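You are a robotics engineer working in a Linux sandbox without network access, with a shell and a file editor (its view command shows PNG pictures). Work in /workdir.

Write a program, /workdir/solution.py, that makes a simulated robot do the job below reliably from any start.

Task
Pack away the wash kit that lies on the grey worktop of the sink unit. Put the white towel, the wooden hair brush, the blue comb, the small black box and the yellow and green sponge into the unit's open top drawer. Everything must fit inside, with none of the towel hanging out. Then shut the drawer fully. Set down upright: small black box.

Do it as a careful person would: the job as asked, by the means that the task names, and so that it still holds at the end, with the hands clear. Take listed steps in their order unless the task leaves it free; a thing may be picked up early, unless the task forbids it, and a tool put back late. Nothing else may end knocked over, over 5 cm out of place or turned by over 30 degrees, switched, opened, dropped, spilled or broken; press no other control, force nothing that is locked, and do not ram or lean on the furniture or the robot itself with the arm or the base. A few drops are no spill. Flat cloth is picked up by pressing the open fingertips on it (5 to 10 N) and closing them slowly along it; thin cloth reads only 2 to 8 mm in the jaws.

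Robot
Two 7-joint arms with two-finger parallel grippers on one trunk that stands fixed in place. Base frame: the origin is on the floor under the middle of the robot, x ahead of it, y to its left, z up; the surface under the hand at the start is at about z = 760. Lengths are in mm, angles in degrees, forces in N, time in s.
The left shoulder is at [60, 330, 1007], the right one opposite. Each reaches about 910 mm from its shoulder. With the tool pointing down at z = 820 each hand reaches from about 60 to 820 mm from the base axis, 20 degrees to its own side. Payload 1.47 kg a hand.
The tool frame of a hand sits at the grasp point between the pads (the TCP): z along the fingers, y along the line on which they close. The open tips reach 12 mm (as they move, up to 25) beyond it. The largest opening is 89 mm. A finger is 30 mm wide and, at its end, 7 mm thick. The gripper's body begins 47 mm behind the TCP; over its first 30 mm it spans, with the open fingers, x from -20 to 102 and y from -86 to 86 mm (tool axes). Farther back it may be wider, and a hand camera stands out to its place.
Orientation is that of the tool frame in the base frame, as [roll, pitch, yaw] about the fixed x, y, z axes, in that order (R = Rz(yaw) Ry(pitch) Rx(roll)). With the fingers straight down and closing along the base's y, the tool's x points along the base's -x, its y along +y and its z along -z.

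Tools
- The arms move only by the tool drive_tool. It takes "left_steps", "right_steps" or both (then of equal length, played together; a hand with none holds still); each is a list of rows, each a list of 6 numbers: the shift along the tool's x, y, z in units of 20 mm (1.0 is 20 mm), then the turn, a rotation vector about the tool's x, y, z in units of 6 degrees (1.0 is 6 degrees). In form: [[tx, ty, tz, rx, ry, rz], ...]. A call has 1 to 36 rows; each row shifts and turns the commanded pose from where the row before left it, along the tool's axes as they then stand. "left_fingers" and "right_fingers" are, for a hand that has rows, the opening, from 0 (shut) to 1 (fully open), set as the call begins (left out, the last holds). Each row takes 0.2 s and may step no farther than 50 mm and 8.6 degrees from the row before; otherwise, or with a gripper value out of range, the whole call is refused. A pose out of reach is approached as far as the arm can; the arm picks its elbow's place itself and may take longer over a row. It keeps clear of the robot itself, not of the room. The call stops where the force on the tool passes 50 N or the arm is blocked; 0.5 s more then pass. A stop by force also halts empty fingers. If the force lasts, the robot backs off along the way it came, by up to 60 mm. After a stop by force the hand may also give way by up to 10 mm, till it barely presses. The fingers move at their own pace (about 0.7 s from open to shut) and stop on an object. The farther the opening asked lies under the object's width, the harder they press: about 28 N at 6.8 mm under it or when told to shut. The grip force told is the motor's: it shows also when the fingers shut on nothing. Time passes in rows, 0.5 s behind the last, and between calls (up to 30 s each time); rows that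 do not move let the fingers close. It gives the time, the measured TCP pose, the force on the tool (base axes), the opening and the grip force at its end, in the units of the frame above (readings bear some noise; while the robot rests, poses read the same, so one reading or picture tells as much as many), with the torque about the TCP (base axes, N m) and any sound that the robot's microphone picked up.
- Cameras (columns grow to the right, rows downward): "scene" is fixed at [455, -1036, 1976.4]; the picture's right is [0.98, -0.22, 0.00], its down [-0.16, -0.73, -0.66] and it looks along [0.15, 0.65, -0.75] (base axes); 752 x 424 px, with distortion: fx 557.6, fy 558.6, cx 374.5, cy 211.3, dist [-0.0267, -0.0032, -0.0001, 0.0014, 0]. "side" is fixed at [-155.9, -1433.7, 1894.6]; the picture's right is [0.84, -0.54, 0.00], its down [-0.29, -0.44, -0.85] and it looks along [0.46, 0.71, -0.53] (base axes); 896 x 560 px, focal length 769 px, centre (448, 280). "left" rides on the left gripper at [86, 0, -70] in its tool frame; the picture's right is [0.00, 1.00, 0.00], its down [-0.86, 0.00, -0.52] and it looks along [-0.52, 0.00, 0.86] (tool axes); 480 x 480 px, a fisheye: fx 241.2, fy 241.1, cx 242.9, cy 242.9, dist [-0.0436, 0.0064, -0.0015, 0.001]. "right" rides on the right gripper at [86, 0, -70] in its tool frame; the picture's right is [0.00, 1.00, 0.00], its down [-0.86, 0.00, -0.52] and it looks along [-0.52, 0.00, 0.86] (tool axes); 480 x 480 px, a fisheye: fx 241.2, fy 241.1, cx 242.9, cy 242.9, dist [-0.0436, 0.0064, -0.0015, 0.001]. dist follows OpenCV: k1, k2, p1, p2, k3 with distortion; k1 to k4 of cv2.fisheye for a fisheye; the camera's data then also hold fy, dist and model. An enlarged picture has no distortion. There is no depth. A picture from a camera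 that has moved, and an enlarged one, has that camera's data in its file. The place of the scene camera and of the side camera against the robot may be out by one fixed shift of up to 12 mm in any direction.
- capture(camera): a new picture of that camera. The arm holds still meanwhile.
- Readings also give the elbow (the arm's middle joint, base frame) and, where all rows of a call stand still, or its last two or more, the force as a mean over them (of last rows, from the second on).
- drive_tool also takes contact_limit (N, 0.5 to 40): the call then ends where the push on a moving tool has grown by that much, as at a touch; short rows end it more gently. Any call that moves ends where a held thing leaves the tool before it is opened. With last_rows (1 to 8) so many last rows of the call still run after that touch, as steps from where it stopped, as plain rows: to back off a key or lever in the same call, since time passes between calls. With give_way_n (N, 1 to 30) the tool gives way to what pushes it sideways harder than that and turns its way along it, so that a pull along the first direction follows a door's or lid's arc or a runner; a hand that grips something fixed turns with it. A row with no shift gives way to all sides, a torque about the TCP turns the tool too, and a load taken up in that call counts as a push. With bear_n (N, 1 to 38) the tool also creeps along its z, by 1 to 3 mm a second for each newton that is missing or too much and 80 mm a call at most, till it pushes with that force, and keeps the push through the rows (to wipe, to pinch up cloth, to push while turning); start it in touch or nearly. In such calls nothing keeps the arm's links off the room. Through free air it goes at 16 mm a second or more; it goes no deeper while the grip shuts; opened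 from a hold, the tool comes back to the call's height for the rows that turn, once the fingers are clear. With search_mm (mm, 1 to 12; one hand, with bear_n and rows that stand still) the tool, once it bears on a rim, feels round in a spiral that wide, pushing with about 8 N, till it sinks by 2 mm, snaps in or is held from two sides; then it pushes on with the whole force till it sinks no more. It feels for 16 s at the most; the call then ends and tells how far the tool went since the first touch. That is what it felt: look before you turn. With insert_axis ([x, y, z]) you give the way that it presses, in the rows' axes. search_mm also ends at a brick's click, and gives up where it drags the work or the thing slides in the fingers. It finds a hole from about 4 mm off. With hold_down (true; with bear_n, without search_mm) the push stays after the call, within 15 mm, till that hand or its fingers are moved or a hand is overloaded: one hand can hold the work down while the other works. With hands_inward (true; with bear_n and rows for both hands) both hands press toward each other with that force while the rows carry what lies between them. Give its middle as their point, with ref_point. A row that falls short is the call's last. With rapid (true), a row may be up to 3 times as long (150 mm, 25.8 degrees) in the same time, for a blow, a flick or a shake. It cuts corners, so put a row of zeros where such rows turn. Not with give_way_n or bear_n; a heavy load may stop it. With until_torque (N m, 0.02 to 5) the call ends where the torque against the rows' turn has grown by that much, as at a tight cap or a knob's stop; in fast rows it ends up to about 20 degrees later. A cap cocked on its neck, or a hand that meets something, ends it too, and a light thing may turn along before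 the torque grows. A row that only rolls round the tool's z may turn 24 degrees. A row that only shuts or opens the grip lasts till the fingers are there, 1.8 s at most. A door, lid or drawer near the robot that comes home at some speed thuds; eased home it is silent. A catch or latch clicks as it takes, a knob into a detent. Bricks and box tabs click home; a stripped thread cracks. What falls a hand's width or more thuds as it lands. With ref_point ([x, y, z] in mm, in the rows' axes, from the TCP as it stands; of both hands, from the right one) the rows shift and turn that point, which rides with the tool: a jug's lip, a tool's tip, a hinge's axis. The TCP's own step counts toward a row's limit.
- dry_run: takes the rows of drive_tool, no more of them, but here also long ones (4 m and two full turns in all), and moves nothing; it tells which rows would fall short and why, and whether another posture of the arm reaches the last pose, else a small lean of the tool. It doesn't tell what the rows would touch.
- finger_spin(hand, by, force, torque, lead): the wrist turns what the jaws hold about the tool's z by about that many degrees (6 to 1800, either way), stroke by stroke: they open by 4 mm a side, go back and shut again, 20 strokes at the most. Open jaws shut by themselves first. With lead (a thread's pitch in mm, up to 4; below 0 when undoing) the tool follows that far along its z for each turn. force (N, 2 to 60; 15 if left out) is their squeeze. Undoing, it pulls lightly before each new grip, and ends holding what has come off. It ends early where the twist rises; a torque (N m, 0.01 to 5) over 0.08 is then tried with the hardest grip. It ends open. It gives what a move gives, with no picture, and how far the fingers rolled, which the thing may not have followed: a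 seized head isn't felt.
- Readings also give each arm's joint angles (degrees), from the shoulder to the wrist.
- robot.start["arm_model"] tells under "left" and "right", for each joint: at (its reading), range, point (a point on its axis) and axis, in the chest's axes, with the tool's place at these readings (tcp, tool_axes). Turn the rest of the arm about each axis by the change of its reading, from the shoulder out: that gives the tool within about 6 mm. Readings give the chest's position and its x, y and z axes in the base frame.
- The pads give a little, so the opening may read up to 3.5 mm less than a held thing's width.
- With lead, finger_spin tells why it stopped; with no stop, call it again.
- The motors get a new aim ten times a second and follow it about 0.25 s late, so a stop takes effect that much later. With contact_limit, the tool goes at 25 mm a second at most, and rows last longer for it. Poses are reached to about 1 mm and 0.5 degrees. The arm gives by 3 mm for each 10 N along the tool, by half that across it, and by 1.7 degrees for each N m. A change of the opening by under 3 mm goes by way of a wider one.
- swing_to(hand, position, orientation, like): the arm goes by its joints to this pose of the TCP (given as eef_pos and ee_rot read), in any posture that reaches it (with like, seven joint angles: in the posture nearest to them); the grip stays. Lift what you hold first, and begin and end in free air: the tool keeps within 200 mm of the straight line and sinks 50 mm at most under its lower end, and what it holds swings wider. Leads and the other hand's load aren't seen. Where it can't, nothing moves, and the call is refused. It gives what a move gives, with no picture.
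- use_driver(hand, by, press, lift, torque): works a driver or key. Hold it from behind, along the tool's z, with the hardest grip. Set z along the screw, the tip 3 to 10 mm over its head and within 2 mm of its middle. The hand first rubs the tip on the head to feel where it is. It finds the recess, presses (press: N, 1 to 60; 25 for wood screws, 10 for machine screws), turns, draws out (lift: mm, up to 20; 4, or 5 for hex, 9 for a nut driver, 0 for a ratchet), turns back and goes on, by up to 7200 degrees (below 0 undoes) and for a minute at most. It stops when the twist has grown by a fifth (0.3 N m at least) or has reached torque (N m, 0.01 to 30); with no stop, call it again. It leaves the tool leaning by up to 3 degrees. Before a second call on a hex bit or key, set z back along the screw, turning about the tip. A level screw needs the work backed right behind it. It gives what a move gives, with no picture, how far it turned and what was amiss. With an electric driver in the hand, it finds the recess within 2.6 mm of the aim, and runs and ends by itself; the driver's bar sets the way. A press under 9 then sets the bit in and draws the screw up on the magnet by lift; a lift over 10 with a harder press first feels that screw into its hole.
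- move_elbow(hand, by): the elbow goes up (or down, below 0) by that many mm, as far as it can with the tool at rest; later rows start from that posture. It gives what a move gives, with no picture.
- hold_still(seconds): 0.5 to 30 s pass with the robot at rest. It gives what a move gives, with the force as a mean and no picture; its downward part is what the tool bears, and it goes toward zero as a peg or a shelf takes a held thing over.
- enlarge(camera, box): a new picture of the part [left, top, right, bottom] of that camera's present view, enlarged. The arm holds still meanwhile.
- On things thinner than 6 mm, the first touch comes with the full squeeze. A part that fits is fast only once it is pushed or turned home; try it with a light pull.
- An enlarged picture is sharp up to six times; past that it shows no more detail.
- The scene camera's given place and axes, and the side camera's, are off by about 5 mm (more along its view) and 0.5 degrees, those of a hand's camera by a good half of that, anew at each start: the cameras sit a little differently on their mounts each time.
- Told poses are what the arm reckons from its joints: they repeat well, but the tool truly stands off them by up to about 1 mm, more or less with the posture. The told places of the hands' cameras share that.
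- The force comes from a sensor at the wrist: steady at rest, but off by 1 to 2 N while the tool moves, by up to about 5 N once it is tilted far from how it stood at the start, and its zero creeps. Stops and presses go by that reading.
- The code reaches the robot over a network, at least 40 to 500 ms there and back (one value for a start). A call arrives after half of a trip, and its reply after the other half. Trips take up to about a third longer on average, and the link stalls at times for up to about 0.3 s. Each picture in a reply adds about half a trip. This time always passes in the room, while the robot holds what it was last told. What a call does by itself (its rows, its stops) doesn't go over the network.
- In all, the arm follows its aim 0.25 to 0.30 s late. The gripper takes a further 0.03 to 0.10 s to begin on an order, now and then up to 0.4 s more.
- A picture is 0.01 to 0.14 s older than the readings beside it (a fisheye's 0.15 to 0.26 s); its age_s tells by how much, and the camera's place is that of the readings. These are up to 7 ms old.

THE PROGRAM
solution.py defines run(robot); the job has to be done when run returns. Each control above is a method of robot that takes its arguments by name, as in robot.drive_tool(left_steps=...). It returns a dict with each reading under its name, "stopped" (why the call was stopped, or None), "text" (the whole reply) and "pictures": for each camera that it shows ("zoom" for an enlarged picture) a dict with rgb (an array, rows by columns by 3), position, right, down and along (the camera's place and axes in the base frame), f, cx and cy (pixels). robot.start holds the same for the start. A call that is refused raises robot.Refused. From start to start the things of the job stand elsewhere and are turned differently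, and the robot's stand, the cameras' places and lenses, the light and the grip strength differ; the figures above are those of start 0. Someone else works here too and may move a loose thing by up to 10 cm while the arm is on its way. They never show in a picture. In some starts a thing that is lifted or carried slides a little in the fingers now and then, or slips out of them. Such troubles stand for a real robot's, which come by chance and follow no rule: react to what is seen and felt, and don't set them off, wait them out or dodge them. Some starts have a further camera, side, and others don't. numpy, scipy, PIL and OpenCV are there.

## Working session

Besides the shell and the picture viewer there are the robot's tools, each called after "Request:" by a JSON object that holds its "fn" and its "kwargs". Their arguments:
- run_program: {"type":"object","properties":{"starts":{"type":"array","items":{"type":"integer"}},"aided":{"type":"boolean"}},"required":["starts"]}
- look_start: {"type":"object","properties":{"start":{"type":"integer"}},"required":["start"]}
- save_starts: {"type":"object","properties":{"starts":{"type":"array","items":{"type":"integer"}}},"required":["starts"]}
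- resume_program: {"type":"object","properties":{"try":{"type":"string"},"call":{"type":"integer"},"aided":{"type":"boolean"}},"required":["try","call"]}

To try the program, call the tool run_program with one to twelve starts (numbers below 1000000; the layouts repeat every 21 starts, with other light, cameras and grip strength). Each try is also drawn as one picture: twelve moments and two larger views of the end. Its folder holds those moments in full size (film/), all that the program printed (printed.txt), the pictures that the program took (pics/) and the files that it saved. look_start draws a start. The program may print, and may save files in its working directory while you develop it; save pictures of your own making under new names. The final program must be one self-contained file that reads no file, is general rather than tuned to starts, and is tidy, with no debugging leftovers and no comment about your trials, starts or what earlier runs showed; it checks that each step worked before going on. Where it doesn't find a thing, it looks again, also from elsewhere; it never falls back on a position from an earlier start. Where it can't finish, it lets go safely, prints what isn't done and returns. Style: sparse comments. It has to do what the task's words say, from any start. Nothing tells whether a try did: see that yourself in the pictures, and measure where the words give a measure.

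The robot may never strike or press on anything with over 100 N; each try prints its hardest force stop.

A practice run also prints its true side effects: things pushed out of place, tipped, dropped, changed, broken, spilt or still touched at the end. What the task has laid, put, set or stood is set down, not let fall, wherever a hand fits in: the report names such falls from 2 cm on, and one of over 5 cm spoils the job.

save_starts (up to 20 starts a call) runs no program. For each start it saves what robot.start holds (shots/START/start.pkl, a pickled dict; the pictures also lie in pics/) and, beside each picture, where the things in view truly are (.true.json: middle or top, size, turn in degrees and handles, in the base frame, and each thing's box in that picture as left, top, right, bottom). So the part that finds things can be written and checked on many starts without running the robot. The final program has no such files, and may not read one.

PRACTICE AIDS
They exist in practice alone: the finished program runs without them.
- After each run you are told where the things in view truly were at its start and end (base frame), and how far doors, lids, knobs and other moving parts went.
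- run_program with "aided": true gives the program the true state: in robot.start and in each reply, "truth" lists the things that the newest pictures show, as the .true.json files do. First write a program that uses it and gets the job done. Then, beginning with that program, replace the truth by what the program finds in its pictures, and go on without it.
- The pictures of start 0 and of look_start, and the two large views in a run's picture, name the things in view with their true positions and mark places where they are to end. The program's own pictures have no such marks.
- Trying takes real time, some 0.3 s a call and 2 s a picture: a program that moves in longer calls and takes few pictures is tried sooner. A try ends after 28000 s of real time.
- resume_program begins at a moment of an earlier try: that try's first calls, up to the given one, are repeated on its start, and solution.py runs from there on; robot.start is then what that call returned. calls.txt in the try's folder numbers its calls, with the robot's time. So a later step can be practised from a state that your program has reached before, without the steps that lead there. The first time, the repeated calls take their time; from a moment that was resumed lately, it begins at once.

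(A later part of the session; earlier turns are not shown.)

```bash
cd /workdir && ls -la . src dev runs && cat build.py && cat src/10_models.py src/20_camera.py
```

```text
.:
total 52
drwxr-xr-x  8 agent agent 4096 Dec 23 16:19 .
drwxr-xr-x 22 root  root  4096 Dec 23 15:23 ..
-rw-r--r--  1 agent agent  261 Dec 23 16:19 build.py
drwxr-xr-x  2 agent agent 4096 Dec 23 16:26 dev
-rw-r--r--  1 agent agent  767 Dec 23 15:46 mont.py
drwxr-xr-x  2 agent agent 4096 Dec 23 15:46 pics
drwxr-xr-x  5 agent agent 4096 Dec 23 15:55 runs
drwxr-xr-x 42 agent agent 4096 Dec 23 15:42 shots
-rw-r--r--  1 agent agent 3436 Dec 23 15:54 solution.py
drwxr-xr-x  2 agent agent 4096 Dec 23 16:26 src
drwxr-xr-x  3 agent agent 4096 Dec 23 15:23 start0
-rw-r--r--  1 agent agent  601 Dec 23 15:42 summ.py
-rw-r--r--  1 agent agent 1061 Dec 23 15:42 summ2.py

dev:
total 80
drwxr-xr-x 2 agent agent  4096 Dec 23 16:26 .
drwxr-xr-x 8 agent agent  4096 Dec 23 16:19 ..
-rw-r--r-- 1 agent agent  1551 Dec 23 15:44 base0.py
-rw-r--r-- 1 agent agent  1575 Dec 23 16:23 brush.py
-rw-r--r-- 1 agent agent  2207 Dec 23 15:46 camlib.py
-rw-r--r-- 1 agent agent  3076 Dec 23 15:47 fitdim.py
-rw-r--r-- 1 agent agent   926 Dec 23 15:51 hand.py
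-rw-r--r-- 1 agent agent  1123 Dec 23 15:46 ortho.py
-rw-r--r-- 1 agent agent 36994 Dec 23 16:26 sol.py
-rw-r--r-- 1 agent agent  1385 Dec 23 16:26 t_things.py
-rw-r--r-- 1 agent agent   652 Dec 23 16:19 t_unit.py

runs:
total 20
drwxr-xr-x 5 agent agent 4096 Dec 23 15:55 .
drwxr-xr-x 8 agent agent 4096 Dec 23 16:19 ..
drwxr-xr-x 4 agent agent 4096 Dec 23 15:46 003_start0
drwxr-xr-x 4 agent agent 4096 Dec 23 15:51 004_start0
drwxr-xr-x 4 agent agent 4096 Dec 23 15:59 005_start0

src:
total 56
drwxr-xr-x 2 agent agent  4096 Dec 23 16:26 .
drwxr-xr-x 8 agent agent  4096 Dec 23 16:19 ..
-rw-r--r-- 1 agent agent  2351 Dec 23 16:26 10_models.py
-rw-r--r-- 1 agent agent  5124 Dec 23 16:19 20_camera.py
-rw-r--r-- 1 agent agent  7577 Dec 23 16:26 30_unit.py
-rw-r--r-- 1 agent agent 10767 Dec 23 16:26 40_things.py
-rw-r--r-- 1 agent agent  2860 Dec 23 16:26 45_cloth.py
-rw-r--r-- 1 agent agent  8315 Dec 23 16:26 50_arms.py
import glob,sys
s=''.join(open(f).read() for f in sorted(glob.glob('/workdir/src/*.py')))
open('/workdir/dev/sol.py','w').write(s)
extra=''.join(open(f).read() for f in sys.argv[1:] if f!='-')
if len(sys.argv)>1: open('/workdir/solution.py','w').write(s+extra)
"""Pack the wash kit into the open top drawer of the sink unit and shut the drawer.

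Work is done in the unit's frame: the origin lies on the floor under the worktop's front
edge, in line with the drawer's middle; u points into the unit, v to its left, z up.
A pose is (u, v, z, yaw, tilt, roll): the camera side of the hand faces `yaw`, and `tilt`
swings the fingers from straight down toward that side.
"""
import itertools
from dataclasses import dataclass, field

import cv2
import numpy as np
from scipy import fft, ndimage
from scipy.optimize import least_squares
from scipy.spatial.transform import Rotation

# The sink unit. Along u, the drawer's parts are given for the shut drawer.
TOP, TOP_UNDER, TOP_RIGHT, TOP_LEFT, TOP_BACK = 910.0, 872.0, -219.0, 1100.0, 635.0
SINK_RIM, SINK_BOWL = (91.0, 363.0), (128.5, 398.0, 497.0, 865.0)
FLOOR, WALL_TOP, WALL_IN, WALL_OUT = 760.0, 835.0, 155.0, 168.0
PANEL_OUT, PANEL_IN, PANEL_TOP, PANEL_HALF = 41.4, 59.5, 866.0, 198.5
INNER_FRONT, INNER_BACK = 72.0, 558.0
BAR_U, BAR_Z, BAR_HALF, BAR_RADIUS = 4.4, 796.0, 98.0, 6.0
JUG_HEIGHT, JUG_FOOT, JUG_RIM = 145.0, 47.0, 60.0

SHOULDER = {"left": (60.0, 330.0, 1007.0), "right": (60.0, -330.0, 1007.0)}
WRIST_BACK, WRIST_ASIDE = 247.0, 76.0
REACH_MIN, REACH_MAX = 215.0, 638.0
OPEN = 88.8


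def tip_reach(width):
    """How far the fingertips stand beyond the TCP at this opening."""
    return float(np.interp(width, [0, 14, 27, 40, 53, 71, OPEN], [25.2, 25.5, 25.2, 24.3, 22.5, 18.5, 12.4]))


def wrap(angle, period=360.0):
    return (angle + period / 2) % period - period / 2


def heading(angle):
    return np.array([np.cos(np.radians(angle)), np.sin(np.radians(angle))])


def bearing(vector):
    vector = np.asarray(vector)
    return np.degrees(np.arctan2(vector[..., 1], vector[..., 0]))


def turn_z(angle):
    c, s = heading(angle)
    return np.array([[c, -s, 0], [s, c, 0], [0, 0, 1.0]])


def corners(low, high):
    return np.array(list(itertools.product(*zip(low, high))), float)


def tool_axes(poses):
    yaw, tilt, roll = np.moveaxis(np.asarray(poses, float)[..., 3:6], -1, 0)
    return Rotation.from_euler("ZYX", np.stack([yaw, -tilt, roll + 180], -1), degrees=True).as_matrix()


def raised(pose, by):
    return np.asarray(pose, float) + [0, 0, by, 0, 0, 0]


class Trouble(Exception):
    """A step did not go as planned."""


class View:
    """A picture with its camera, placed in the base frame or, by `placed`, in the unit's."""

    def __init__(self, picture, hand=None, width=OPEN):
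        self.rgb = np.asarray(picture["rgb"])[..., :3].astype(np.float32)
        self.origin = np.array(picture["position"], float)
        self.axes = np.array([picture["right"], picture["down"], picture["along"]], float)
        self.focal = np.array([picture["f"], picture.get("fy", picture["f"])], float)
        self.centre = np.array([picture["cx"], picture["cy"]], float)
        self.model = picture.get("model")
        self.dist = np.array(picture.get("dist", np.zeros(5)), float)
        self.hand = hand
        self.size = self.rgb.shape[1::-1]
        self.log = np.log(self.rgb.mean(2) + 10)
        self.clear = np.ones(self.log.shape, bool)
        if self.model == "fisheye":
            rows, cols = np.indices(self.log.shape)
            self.clear = np.hypot(cols - self.centre[0], rows - self.centre[1]) < 1.04 * self.focal[0]
        if hand:
            self.clear &= ~self._own_hand(width)

    def _own_hand(self, width):
        tool = np.array([[0, 1, 0], [-0.857, 0, -0.516], [-0.516, 0, 0.857]]).T @ self.axes
        tip, half = tip_reach(width), width / 2
        parts = [corners((-30, -54, -100), (30, 54, -44))]
        for side in (-1, 1):
            parts.append(corners((-17, side * (half - 1), tip - 43), (17, side * (half + 14), tip + 1)))
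            parts.append(np.vstack([corners((-16, side * (half - 1), tip - 52), (16, side * (half + 15), tip - 36)),
                                    corners((-16, side * 5, -70), (16, side * (half * 0.8 + 54), -44))]))
        mask = np.zeros(self.log.shape, np.uint8)
        steps = np.linspace(0, 1, 5)[:, None, None, None]
        for part in parts:
            points = (part[:, None] * steps + part[None] * (1 - steps)).reshape(-1, 3)
            points = self.origin + (points - [86, 0, -70]) @ tool
            points = points[(points - self.origin) @ self.axes[2] > 3]
            cv2.fillConvexPoly(mask, cv2.convexHull(np.int32(self.project(points).clip(-9e3, 9e3))), 1)
        grow = 2 * int(self.focal[0] / 45) + 1
        return cv2.dilate(mask, np.ones((grow, grow), np.uint8)) > 0

    def placed(self, unit):
        view = object.__new__(View)
        view.__dict__.update(self.__dict__)
        origin, axes = self.origin, self.axes
        if self.hand:
            error = unit.mounts[self.hand]
            origin = origin + error[:3] @ axes
            axes = Rotation.from_rotvec(error[3:], degrees=True).as_matrix() @ axes
        view.origin, view.axes = unit.point(origin), axes @ turn_z(unit.yaw)
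        return view

    def project(self, points):
        x, y, z = np.moveaxis((np.asarray(points, float) - self.origin) @ self.axes.T, -1, 0)
        k = self.dist
        if self.model == "fisheye":
            r = np.hypot(x, y) + 1e-9
            angle = np.arctan2(r, z)
            t = np.minimum(angle, 1.5) ** 2
            gain = angle * (1 + t * (k[0] + t * (k[1] + t * (k[2] + t * k[3])))) / r
            a, b = x * gain, y * gain
        else:
            a, b = x / np.maximum(z, 1e-3), y / np.maximum(z, 1e-3)
            t = np.minimum(a * a + b * b, 2.0)
            gain = 1 + t * (k[0] + t * (k[1] + t * k[4]))
            a, b = (a * gain + 2 * k[2] * a * b + k[3] * (t + 2 * np.minimum(a * a, 2)),
                    b * gain + 2 * k[3] * a * b + k[2] * (t + 2 * np.minimum(b * b, 2)))
        return np.stack([a, b], -1) * self.focal + self.centre

    def rays(self, pixels):
        pixels = np.asarray(pixels, float)
        flat = ((pixels - self.centre) / self.focal).reshape(-1, 1, 2)
        if self.model == "fisheye":
            flat = cv2.fisheye.undistortPoints(flat, np.eye(3), self.dist[:4])
        elif self.model:
            flat = cv2.undistortPoints(flat, np.eye(3), self.dist)
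        rays = np.c_[flat.reshape(-1, 2), np.ones(len(flat))] @ self.axes
        return (rays / np.linalg.norm(rays, axis=1)[:, None]).reshape(pixels.shape[:-1] + (3,))

    def on_plane(self, rays, z):
        return self.origin + rays * ((z - self.origin[2]) / np.minimum(rays[..., 2:], -1e-3))

    def sample(self, image, pixels):
        at = [pixels[..., 1].clip(-9, 9e3), pixels[..., 0].clip(-9, 9e3)]
        return ndimage.map_coordinates(np.asarray(image, np.float32), at, order=1)

    def shows(self, pixels):
        return self.sample(self.clear, pixels) > 0.99


def plane_grid(us, vs, z):
    u, v = np.meshgrid(us, vs, indexing="ij")
    return np.stack([u, v, np.full(u.shape, float(z))], -1)


def hidden(origin, points, boxes):
    """Whether any of the boxes (low, high) lies between the origin and each point."""
    way = points - origin
    way = np.where(np.abs(way) < 1e-6, 1e-6, way)
    result = np.zeros(points.shape[:-1], bool)
    for low, high in boxes:
        a, b = (np.add(low, 1) - origin) / way, (np.add(high, -1) - origin) / way
        enter, leave = np.minimum(a, b).max(-1), np.maximum(a, b).min(-1)
        result |= (enter < leave) & (enter < 1) & (leave > 0)
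    return result
```

```bash
cd /workdir && cat src/30_unit.py src/40_things.py
```

```text
@dataclass
class Unit:
    """Where the sink unit stands, how far its drawer is out, and the hand cameras' mounting errors."""
    x: float
    y: float
    yaw: float
    pull: float
    mounts: dict = field(default_factory=lambda: {hand: np.zeros(6) for hand in SHOULDER})

    def point(self, base_point):
        return (np.asarray(base_point, float) - [self.x, self.y, 0]) @ turn_z(self.yaw)

    def worktop(self):
        return [((0, TOP_RIGHT, TOP_UNDER), (TOP_BACK, TOP_LEFT, TOP))]

    def drawer(self, pull=None):
        out = self.pull if pull is None else pull
        front, back = PANEL_IN - out, INNER_BACK - out
        return [((PANEL_OUT - out, -PANEL_HALF, 690), (front, PANEL_HALF, PANEL_TOP)),
                ((front, -WALL_OUT, 730), (INNER_FRONT - out, WALL_OUT, WALL_TOP)),
                ((front, WALL_IN, 730), (back, WALL_OUT, WALL_TOP)),
                ((front, -WALL_OUT, 730), (back, -WALL_IN, WALL_TOP)),
                ((BAR_U - BAR_RADIUS - out, -BAR_HALF, BAR_Z - BAR_RADIUS),
                 (BAR_U + BAR_RADIUS - out, BAR_HALF, BAR_Z + BAR_RADIUS))]

    def support(self, place):
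        """The height of the surface under this place, or None over the sink or the room's floor."""
        u, v = place[:2]
        if 0 <= u <= TOP_BACK and TOP_RIGHT <= v <= TOP_LEFT:
            in_bowl = SINK_BOWL[0] < u < SINK_BOWL[2] and SINK_BOWL[1] < v < SINK_BOWL[3]
            return None if in_bowl else TOP
        return FLOOR if INNER_FRONT - self.pull < u < 0 and abs(v) < WALL_IN else None


def unit_edges(pull, spacing):
    """Points on the unit's edges: place, axis across the edge, side that is brighter (0: either), part of the drawer."""
    reach = max(INNER_FRONT + 25 - pull, -30)
    lines = [((PANEL_OUT - pull, -190), (PANEL_OUT - pull, 190), PANEL_TOP, 1, 1),
             ((PANEL_IN - pull, -190), (PANEL_IN - pull, 190), PANEL_TOP, -1, 1),
             ((INNER_FRONT - pull, -140), (INNER_FRONT - pull, 140), WALL_TOP, -1, 1),
             ((0, TOP_RIGHT + 15), (0, 600), TOP, 0, 0),
             ((15, TOP_RIGHT), (550, TOP_RIGHT), TOP, 0, 0),
             ((SINK_BOWL[0], 450), (SINK_BOWL[0], 800), TOP, -1, 0),
             ((175, SINK_BOWL[1]), (450, SINK_BOWL[1]), TOP, -1, 0)]
    for v, bright in ((-WALL_OUT, 1), (-WALL_IN, -1), (WALL_IN, 1), (WALL_OUT, -1)):
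        lines.append(((min(INNER_FRONT + 15 - pull, reach - 60), v), (reach, v), WALL_TOP, bright, 0))
    rows = []
    for start, end, z, bright, moves in lines:
        count = int(np.hypot(*np.subtract(end, start)) / spacing) + 2
        rows += [(*p, z, int(start[1] == end[1]), bright, moves) for p in np.linspace(start, end, count)]
    rows = np.array(rows)
    return rows[:, :3], rows[:, 3].astype(int), rows[:, 4], rows[:, 5]


def unit_guesses(views, pull=350.0, cell=6.0, count=6):
    """The best matches of the unit's edges to the pictures, over all places in reach and all turns."""
    half, border = int(1000 / cell), int(1000 / cell)
    axis = np.arange(-half - border, half + border + 1) * cell
    points, across, bright, _ = unit_edges(pull, 30)
    slopes = []
    for view in views:
        smooth, maps = ndimage.gaussian_filter(view.log, 0.6), {}
        for z in set(points[:, 2]):
            pixels = view.project(plane_grid(axis, axis, z))
            shown = ndimage.binary_erosion(view.shows(pixels), iterations=2)
            slope = np.array(np.gradient(ndimage.gaussian_filter(view.sample(smooth, pixels), 0.7))) * shown
            maps[z] = np.float32(slope / (np.hypot(*slope) + 0.03))
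        slopes.append(maps)
    best, best_yaw = np.full((2 * half + 1,) * 2, -np.inf), np.zeros((2 * half + 1,) * 2)
    for yaw in np.arange(-180, 180, 2.0):
        turn = np.float32(turn_z(yaw))
        cells = np.round((points @ turn.T)[:, :2] / cell).astype(int) + border
        total = 0
        for view, maps in zip(views, slopes):
            score, cache = np.zeros(best.shape, np.float32), {}
            for (i, j), z, k, sign in zip(cells, points[:, 2], across, bright):
                if (z, k, sign) not in cache:
                    along = maps[z][0] * turn[0, k] + maps[z][1] * turn[1, k]
                    cache[z, k, sign] = along * np.float32(sign) if sign else np.abs(along) * np.float32(0.6)
                score += cache[z, k, sign][i:i + 2 * half + 1, j:j + 2 * half + 1]
            slack = 3 if view.hand else 7
            total = total + cv2.dilate(score, np.ones((slack, slack), np.uint8))
        best_yaw[total > best] = yaw
        best = np.maximum(best, total)
    guesses = []
    for _ in range(count):
        i, j = np.unravel_index(np.argmax(best), best.shape)
        guesses.append(Unit((i - half) * cell, (j - half) * cell, best_yaw[i, j], pull))
        best[max(i - 4, 0):i + 5, max(j - 4, 0):j + 5] = -np.inf
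    return guesses


def match_edges(view, unit, span):
    """Look across each edge of the unit for the sharpest step within `span` mm."""
    points, across, bright, moves = unit_edges(unit.pull, 14)
    pixels = view.project(points)
    tangent = view.project(points + np.eye(3)[1 - across]) - pixels
    tangent /= np.linalg.norm(tangent, axis=1)[:, None] + 1e-9
    normal = tangent[:, ::-1] * [1, -1]
    scale = np.sum((view.project(points + np.eye(3)[across]) - pixels) * normal, 1)
    normal *= np.sign(scale)[:, None]
    offsets = np.linspace(-1, 1, 25) * np.maximum(span * np.abs(scale), 1.5)[:, None]
    line = pixels[:, None] + offsets[..., None] * normal[:, None]
    smooth = ndimage.gaussian_filter(view.log, 0.6)
    step = sum(sign * view.sample(smooth, line + (sign * 0.7 * normal + shift * tangent)[:, None])
               for sign in (-1, 1) for shift in (-2, 0, 2)) / 3
    step = np.where(bright[:, None] == 0, np.abs(step), step * bright[:, None])
    peak = step.argmax(1)
    seen = view.shows(line).all(1) & ~hidden(view.origin, points, unit.worktop() + unit.drawer()[:4])
    seen &= np.abs(scale) > 0.12
    good = seen & (step.max(1) > 0.04) & (peak > 0) & (peak < 24)
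    return points[good], moves[good], line[good, peak[good]], normal[good], int(seen.sum())


def fit_unit(views, unit, spans=(14, 8, 5, 4), free="all"):
    """Refine the unit (or only its drawer's pull) on hand camera pictures; also gives the edge points that agree."""
    def unpack(p):
        return Unit(*p[:4], {"left": p[4:10], "right": p[10:16]})

    values = np.r_[unit.x, unit.y, unit.yaw, unit.pull, unit.mounts["left"], unit.mounts["right"]]
    prior = np.r_[values[:4], np.zeros(12)]
    spread = np.r_[100, 100, 20, 60, np.tile([1.0] * 3 + [0.15] * 3, 2)]
    chosen = np.arange(16) if free == "all" else np.array([3])
    for span in spans:
        start = unpack(values.copy())
        matches = [match_edges(view.placed(start), start, span) for view in views]

        def errors(p):
            values[chosen] = p
            trial = unpack(values)
            parts = [np.sum((view.placed(trial).project(points - np.outer(moves, [trial.pull - start.pull, 0, 0]))
                             - found) * normal, 1) for view, (points, moves, found, normal, _) in zip(views, matches)]
            return np.concatenate(parts + [((values - prior) / spread)[chosen] * 0.3])

        result = least_squares(errors, values[chosen].copy(), loss="soft_l1" if span > 6 else "cauchy",
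                               f_scale=0.5, x_scale=spread[chosen], max_nfev=15)
        misses = errors(result.x)[:-len(chosen)]
    agree = int(np.sum(np.abs(misses) < 0.8))
    return unpack(values.copy()), agree, agree / max(sum(m[4] for m in matches), 1)


SIZES = {"brush": (92.0, 49.0, 37.0), "comb": (175.0, 40.0, 4.0), "box": (34.0, 30.0, 40.0), "sponge": (90.0, 60.0, 32.0)}
ROUNDING = {"brush": 21.0, "comb": 2.0, "box": 1.0, "sponge": 8.0}
BRISTLES, HANDLE_LENGTH, HANDLE_WIDTH = 15.0, 92.0, 16.0


@dataclass
class Thing:
    """A rigid thing. For the brush, place and size are its head's, and the handle points against `yaw`."""
    name: str
    place: np.ndarray
    yaw: float
    base: float
    size: tuple
    error: float = 0.0

    @property
    def in_drawer(self):
        return self.base < TOP - 30

    @property
    def upright(self):
        return self.size[2] == SIZES[self.name][2]

    def moved(self, place, yaw, base):
        return Thing(self.name, np.array(place, float), yaw, base, self.size)

    def world(self, points):
        return points @ turn_z(self.yaw).T + [*self.place, self.base]

    def blocks(self):
        half = np.array(self.size) / 2
        blocks = [((0, 0, half[2]), half, min(ROUNDING[self.name], half[1]))]
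        if self.name == "brush":
            blocks.append(((-half[0] - HANDLE_LENGTH / 2, 0, half[2]), (HANDLE_LENGTH / 2, HANDLE_WIDTH / 2, half[2]), 0))
        return [(*self.world(np.array(centre)), *half, self.yaw, radius) for centre, half, radius in blocks]

    def rim(self, z, inset=0.0):
        """Points round the main part at this height, in the thing's own axes."""
        radius = min(ROUNDING[self.name], self.size[1] / 2)
        arcs = [(np.array(self.size[:2]) / 2 - radius) * np.sign(heading(q + 45)) + (radius - inset) * heading(q + a)
                for q in (0, 90, 180, 270) for a in (0, 22, 45, 68, 90)]
        return np.c_[arcs, np.full(len(arcs), z)]

    def coloured_part(self):
        if self.name == "brush":
            return np.vstack([self.rim(BRISTLES + 2), self.rim(self.size[2] - 6), self.rim(self.size[2], 6)])
        return np.vstack([self.rim(0), self.rim(self.size[2])])

    def footprint(self):
        """Points that cover the thing as seen from above, in its own axes."""
        half = np.array(self.size[:2]) / 2
        points = plane_grid(*[np.linspace(-h, h, int(h / 11) + 2) for h in half], 0).reshape(-1, 3)
        if self.name == "brush":
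            handle = plane_grid(-half[0] - np.linspace(15, HANDLE_LENGTH, 5), [-HANDLE_WIDTH / 2, HANDLE_WIDTH / 2], 0)
            points = np.vstack([points, handle.reshape(-1, 3)])
        return points


class Colours:
    """White-balanced colour ratios of a picture, and the pixels that look at the worktop or into the drawer."""

    def __init__(self, view, unit):
        self.view, self.unit = view, unit
        rgb = np.log(cv2.GaussianBlur(view.rgb, (0, 0), 0.7) + 6)
        self.bright = rgb.mean(2)
        self.rays = view.rays(np.stack(np.indices(view.log.shape)[::-1], -1))
        top, rim = view.on_plane(self.rays, TOP + 15), view.on_plane(self.rays, WALL_TOP)
        self.on_top = (top[..., 0] > -25) & (top[..., 0] < TOP_BACK) & (top[..., 1] > TOP_RIGHT - 25) & (top[..., 1] < 470)
        inside = (rim[..., 0] > INNER_FRONT - unit.pull - 25) & (top[..., 0] < 0) & (np.abs(rim[..., 1]) < WALL_OUT + 15)
        self.area = (self.on_top | inside) & view.clear
        grey = self.area & (self.bright > np.log(45))
        rgb -= np.median((rgb - self.bright[..., None])[grey], 0) if grey.any() else 0
        self.red, self.green, self.blue = np.moveaxis(rgb, -1, 0)
        self.tint = rgb.max(2) - rgb.min(2)

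    def mask(self, name):
        red, green, blue = self.red, self.green, self.blue
        if name == "comb":
            mask = (blue - red > 0.24) & (blue - green > 0.1)
        elif name == "brush":
            mask = (red - green > 0.22) & (red - blue > 0.36)
        elif name == "sponge":
            mask = (green - blue > 0.2) & (green - red > 0.2) | (green - blue > 0.4) & (red - green < 0.27)
        else:
            level = cv2.resize(np.uint8(np.exp(self.bright).clip(0, 255)), None, fx=0.25, fy=0.25)
            span = 2 * int(self.view.focal[0] / 14) + 1
            level = cv2.morphologyEx(cv2.medianBlur(level, 3), cv2.MORPH_CLOSE, np.ones((span, span), np.uint8))
            level = cv2.resize(cv2.blur(level, (5, 5)), self.view.size)
            mask = (np.exp(self.bright) < 0.47 * level) & (self.tint < 0.35)
        mask = np.uint8(mask & self.area & (self.bright > np.log(14) if name != "box" else True))
        if name == "box":
            return cv2.morphologyEx(mask, cv2.MORPH_OPEN, np.ones((3, 3), np.uint8))
        mask = cv2.morphologyEx(mask, cv2.MORPH_CLOSE, np.ones((5, 5), np.uint8))
        return cv2.morphologyEx(mask, cv2.MORPH_OPEN, np.ones((3, 3), np.uint8))

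    def covered(self, thing, grow):
        mask = np.zeros(self.bright.shape, np.uint8)
        for u, v, z, *half, yaw, _ in thing.blocks():
            half = np.array(half) + grow
            points = plane_grid(np.linspace(-1, 1, 5), [-1, 1], 0).reshape(-1, 3)
            points = np.vstack([points + [0, 0, 1], points - [0, 0, 1]]) * half @ turn_z(yaw).T + [u, v, z]
            cv2.fillConvexPoly(mask, cv2.convexHull(np.int32(self.view.project(points).clip(-9e3, 9e3))), 1)
        return mask > 0

    def find(self, name, others=()):
        """The best fit of the thing's shape to a blob of its colour, or None."""
        mask = self.mask(name)
        for other in others:
            if name == "box" and other.name == "brush":
                mask[self.covered(other, 3)] = 0
        cut = cv2.dilate(np.uint8(~self.area), np.ones((5, 5), np.uint8), borderValue=1) > 0
        contours = cv2.findContours(mask, cv2.RETR_EXTERNAL, cv2.CHAIN_APPROX_NONE)[0]
        fits = [self._fit(name, c[:, 0], cut) for c in sorted(contours, key=cv2.contourArea)[-8:] if len(c) > 12]
        return min((fit for fit in fits if fit and fit.error < 6), key=lambda fit: fit.error, default=None)

    def _fit(self, name, outline, cut):
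        view, size = self.view, SIZES[name]
        rays = self.rays[outline[:, 1], outline[:, 0]]
        is_cut = cut[outline[:, 1], outline[:, 0]]
        ahead = rays.mean(0) / np.linalg.norm(rays.mean(0))
        base = TOP if view.on_plane(ahead, TOP + size[2] / 2)[0] > -12 else FLOOR
        middle = view.on_plane(ahead, base + size[2] / 2)
        distance = np.linalg.norm(middle - view.origin)
        side = np.cross(ahead, view.axes[1])
        side /= np.linalg.norm(side)
        plane = np.array([side, np.cross(ahead, side)])
        ways = np.array([heading(a) for a in range(0, 360, 10)])

        def flat(vectors):
            return vectors @ plane.T / (vectors @ ahead)[:, None] * distance

        seen = flat(rays)
        area = cv2.contourArea(np.float32(seen))
        usual = size[0] * size[1] * -ahead[2] + size[2] * np.sqrt(size[0] * size[1] * (1 - ahead[2] ** 2))
        if not 0.25 * usual < area < 1.9 * usual or ahead[2] > -0.4:
            return None
        extent = seen @ ways.T
        open_ended = ((extent > extent.max(0) - 1.0) & is_cut[:, None]).mean(0) > 0.3 * (extent > extent.max(0) - 1.0).mean(0)
        extent = extent.max(0)
        (_, _, angle), best = cv2.minAreaRect(np.float32(view.on_plane(rays, middle[2])[:, :2])), None
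        pixel = distance / view.focal[0]
        for shape in resting_shapes(name):
            thing = Thing(name, middle[:2], 0.0, base, shape)
            points = thing.coloured_part()

            def misses(p):
                world = points @ turn_z(p[2]).T + [p[0], p[1], base + p[4]]
                miss = (flat(world - view.origin) @ ways.T).max(0) + p[3] - extent
                return np.r_[np.where(open_ended, np.minimum(miss, 0), miss), p[3] / pixel, p[4] / (0.2 if base == TOP else 4),
                             (p[:2] - middle[:2]) / 200]

            for yaw in (angle, angle + 90) + ((angle + 45,) if name == "box" else ()):
                fit = least_squares(misses, [*middle[:2], yaw, 0, 0], loss="soft_l1", max_nfev=25)
                error = np.sqrt(np.mean(fit.fun[:len(ways)] ** 2)) + 0.6 * pixel + 4 * open_ended.mean()
                error += 0.15 * (shape[2] != size[2]) + 0.3 * abs(fit.x[3])
                if best is None or error < best.error:
                    best = Thing(name, fit.x[:2], fit.x[2], base + max(fit.x[4], 0), shape, error)
        if self.unit.support(best.place) != base and not (base == FLOOR and best.place[0] > -5):
            return None
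        if name == "brush":
            self._aim_handle(best)
        return best

    def _aim_handle(self, brush):
        """Turn the brush so that its dark handle lies behind the head."""
        along = -brush.size[0] / 2 - np.linspace(10, HANDLE_LENGTH - 8, 14)
        strips = plane_grid(along, [-17, -3, 0, 3, 17], brush.size[2] - 8)
        scores = {}
        for yaw in brush.yaw + np.r_[np.arange(-14, 15), np.arange(166, 195)]:
            pixels = self.view.project(brush.moved(brush.place, yaw, brush.base).world(strips))
            light = self.view.sample(self.bright, pixels)
            dark = (light[:, [0, 4]].mean(1) - light[:, 1:4].mean(1)) * self.view.shows(pixels).all(1)
            scores[yaw] = dark.clip(-0.3, 1.2).mean()
        yaw = max(scores, key=scores.get)
        if scores[yaw] > 0.15:
            brush.yaw = yaw
        else:
            brush.error += 2.5


def resting_shapes(name):
    a, b, c = SIZES[name]
    return {"box": [(a, b, c), (c, a, b), (c, b, a)], "sponge": [(a, b, c), (a, c, b)]}.get(name, [(a, b, c)])


def find_jug(scenes):
    """The clear jug shows as a faint green cone against the worktop and the wall."""
    grid = plane_grid(np.arange(60, TOP_BACK - 45, 8.0), np.arange(TOP_RIGHT + 50, 400, 8.0), TOP)
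    total = np.zeros(grid.shape[:2])
    for scene in scenes:
        view = scene.view
        green = cv2.GaussianBlur(scene.green - scene.red, (0, 0), 1.2)
        usable = view.clear & (scene.tint < 0.16) & (scene.bright > np.log(45))
        usable = ndimage.binary_erosion(usable, iterations=3)
        towards = view.origin - grid
        for height, angle in [(h, a) for h in (10, 35, 60, 85, 110, 135) for a in (-90, 90)] + [(0, a) for a in (-45, 0, 45)]:
            way = np.radians(bearing(towards) + angle)
            way = np.stack([np.cos(way), np.sin(way), 0 * way], -1)
            radius = np.interp(height, [0, JUG_HEIGHT], [JUG_FOOT, JUG_RIM])
            inner, outer = (view.project(grid + [0, 0, height] + way * (radius + d)) for d in (-13, 13))
            step = (view.sample(green, inner) - view.sample(green, outer)).clip(-0.05, 0.05)
            total += step * (view.sample(usable, inner) > 0.99) * (view.sample(usable, outer) > 0.99) / 15
    total = ndimage.gaussian_filter(total, 1)
    best = np.unravel_index(np.argmax(total), total.shape)
    return grid[best][:2], total[best]
```

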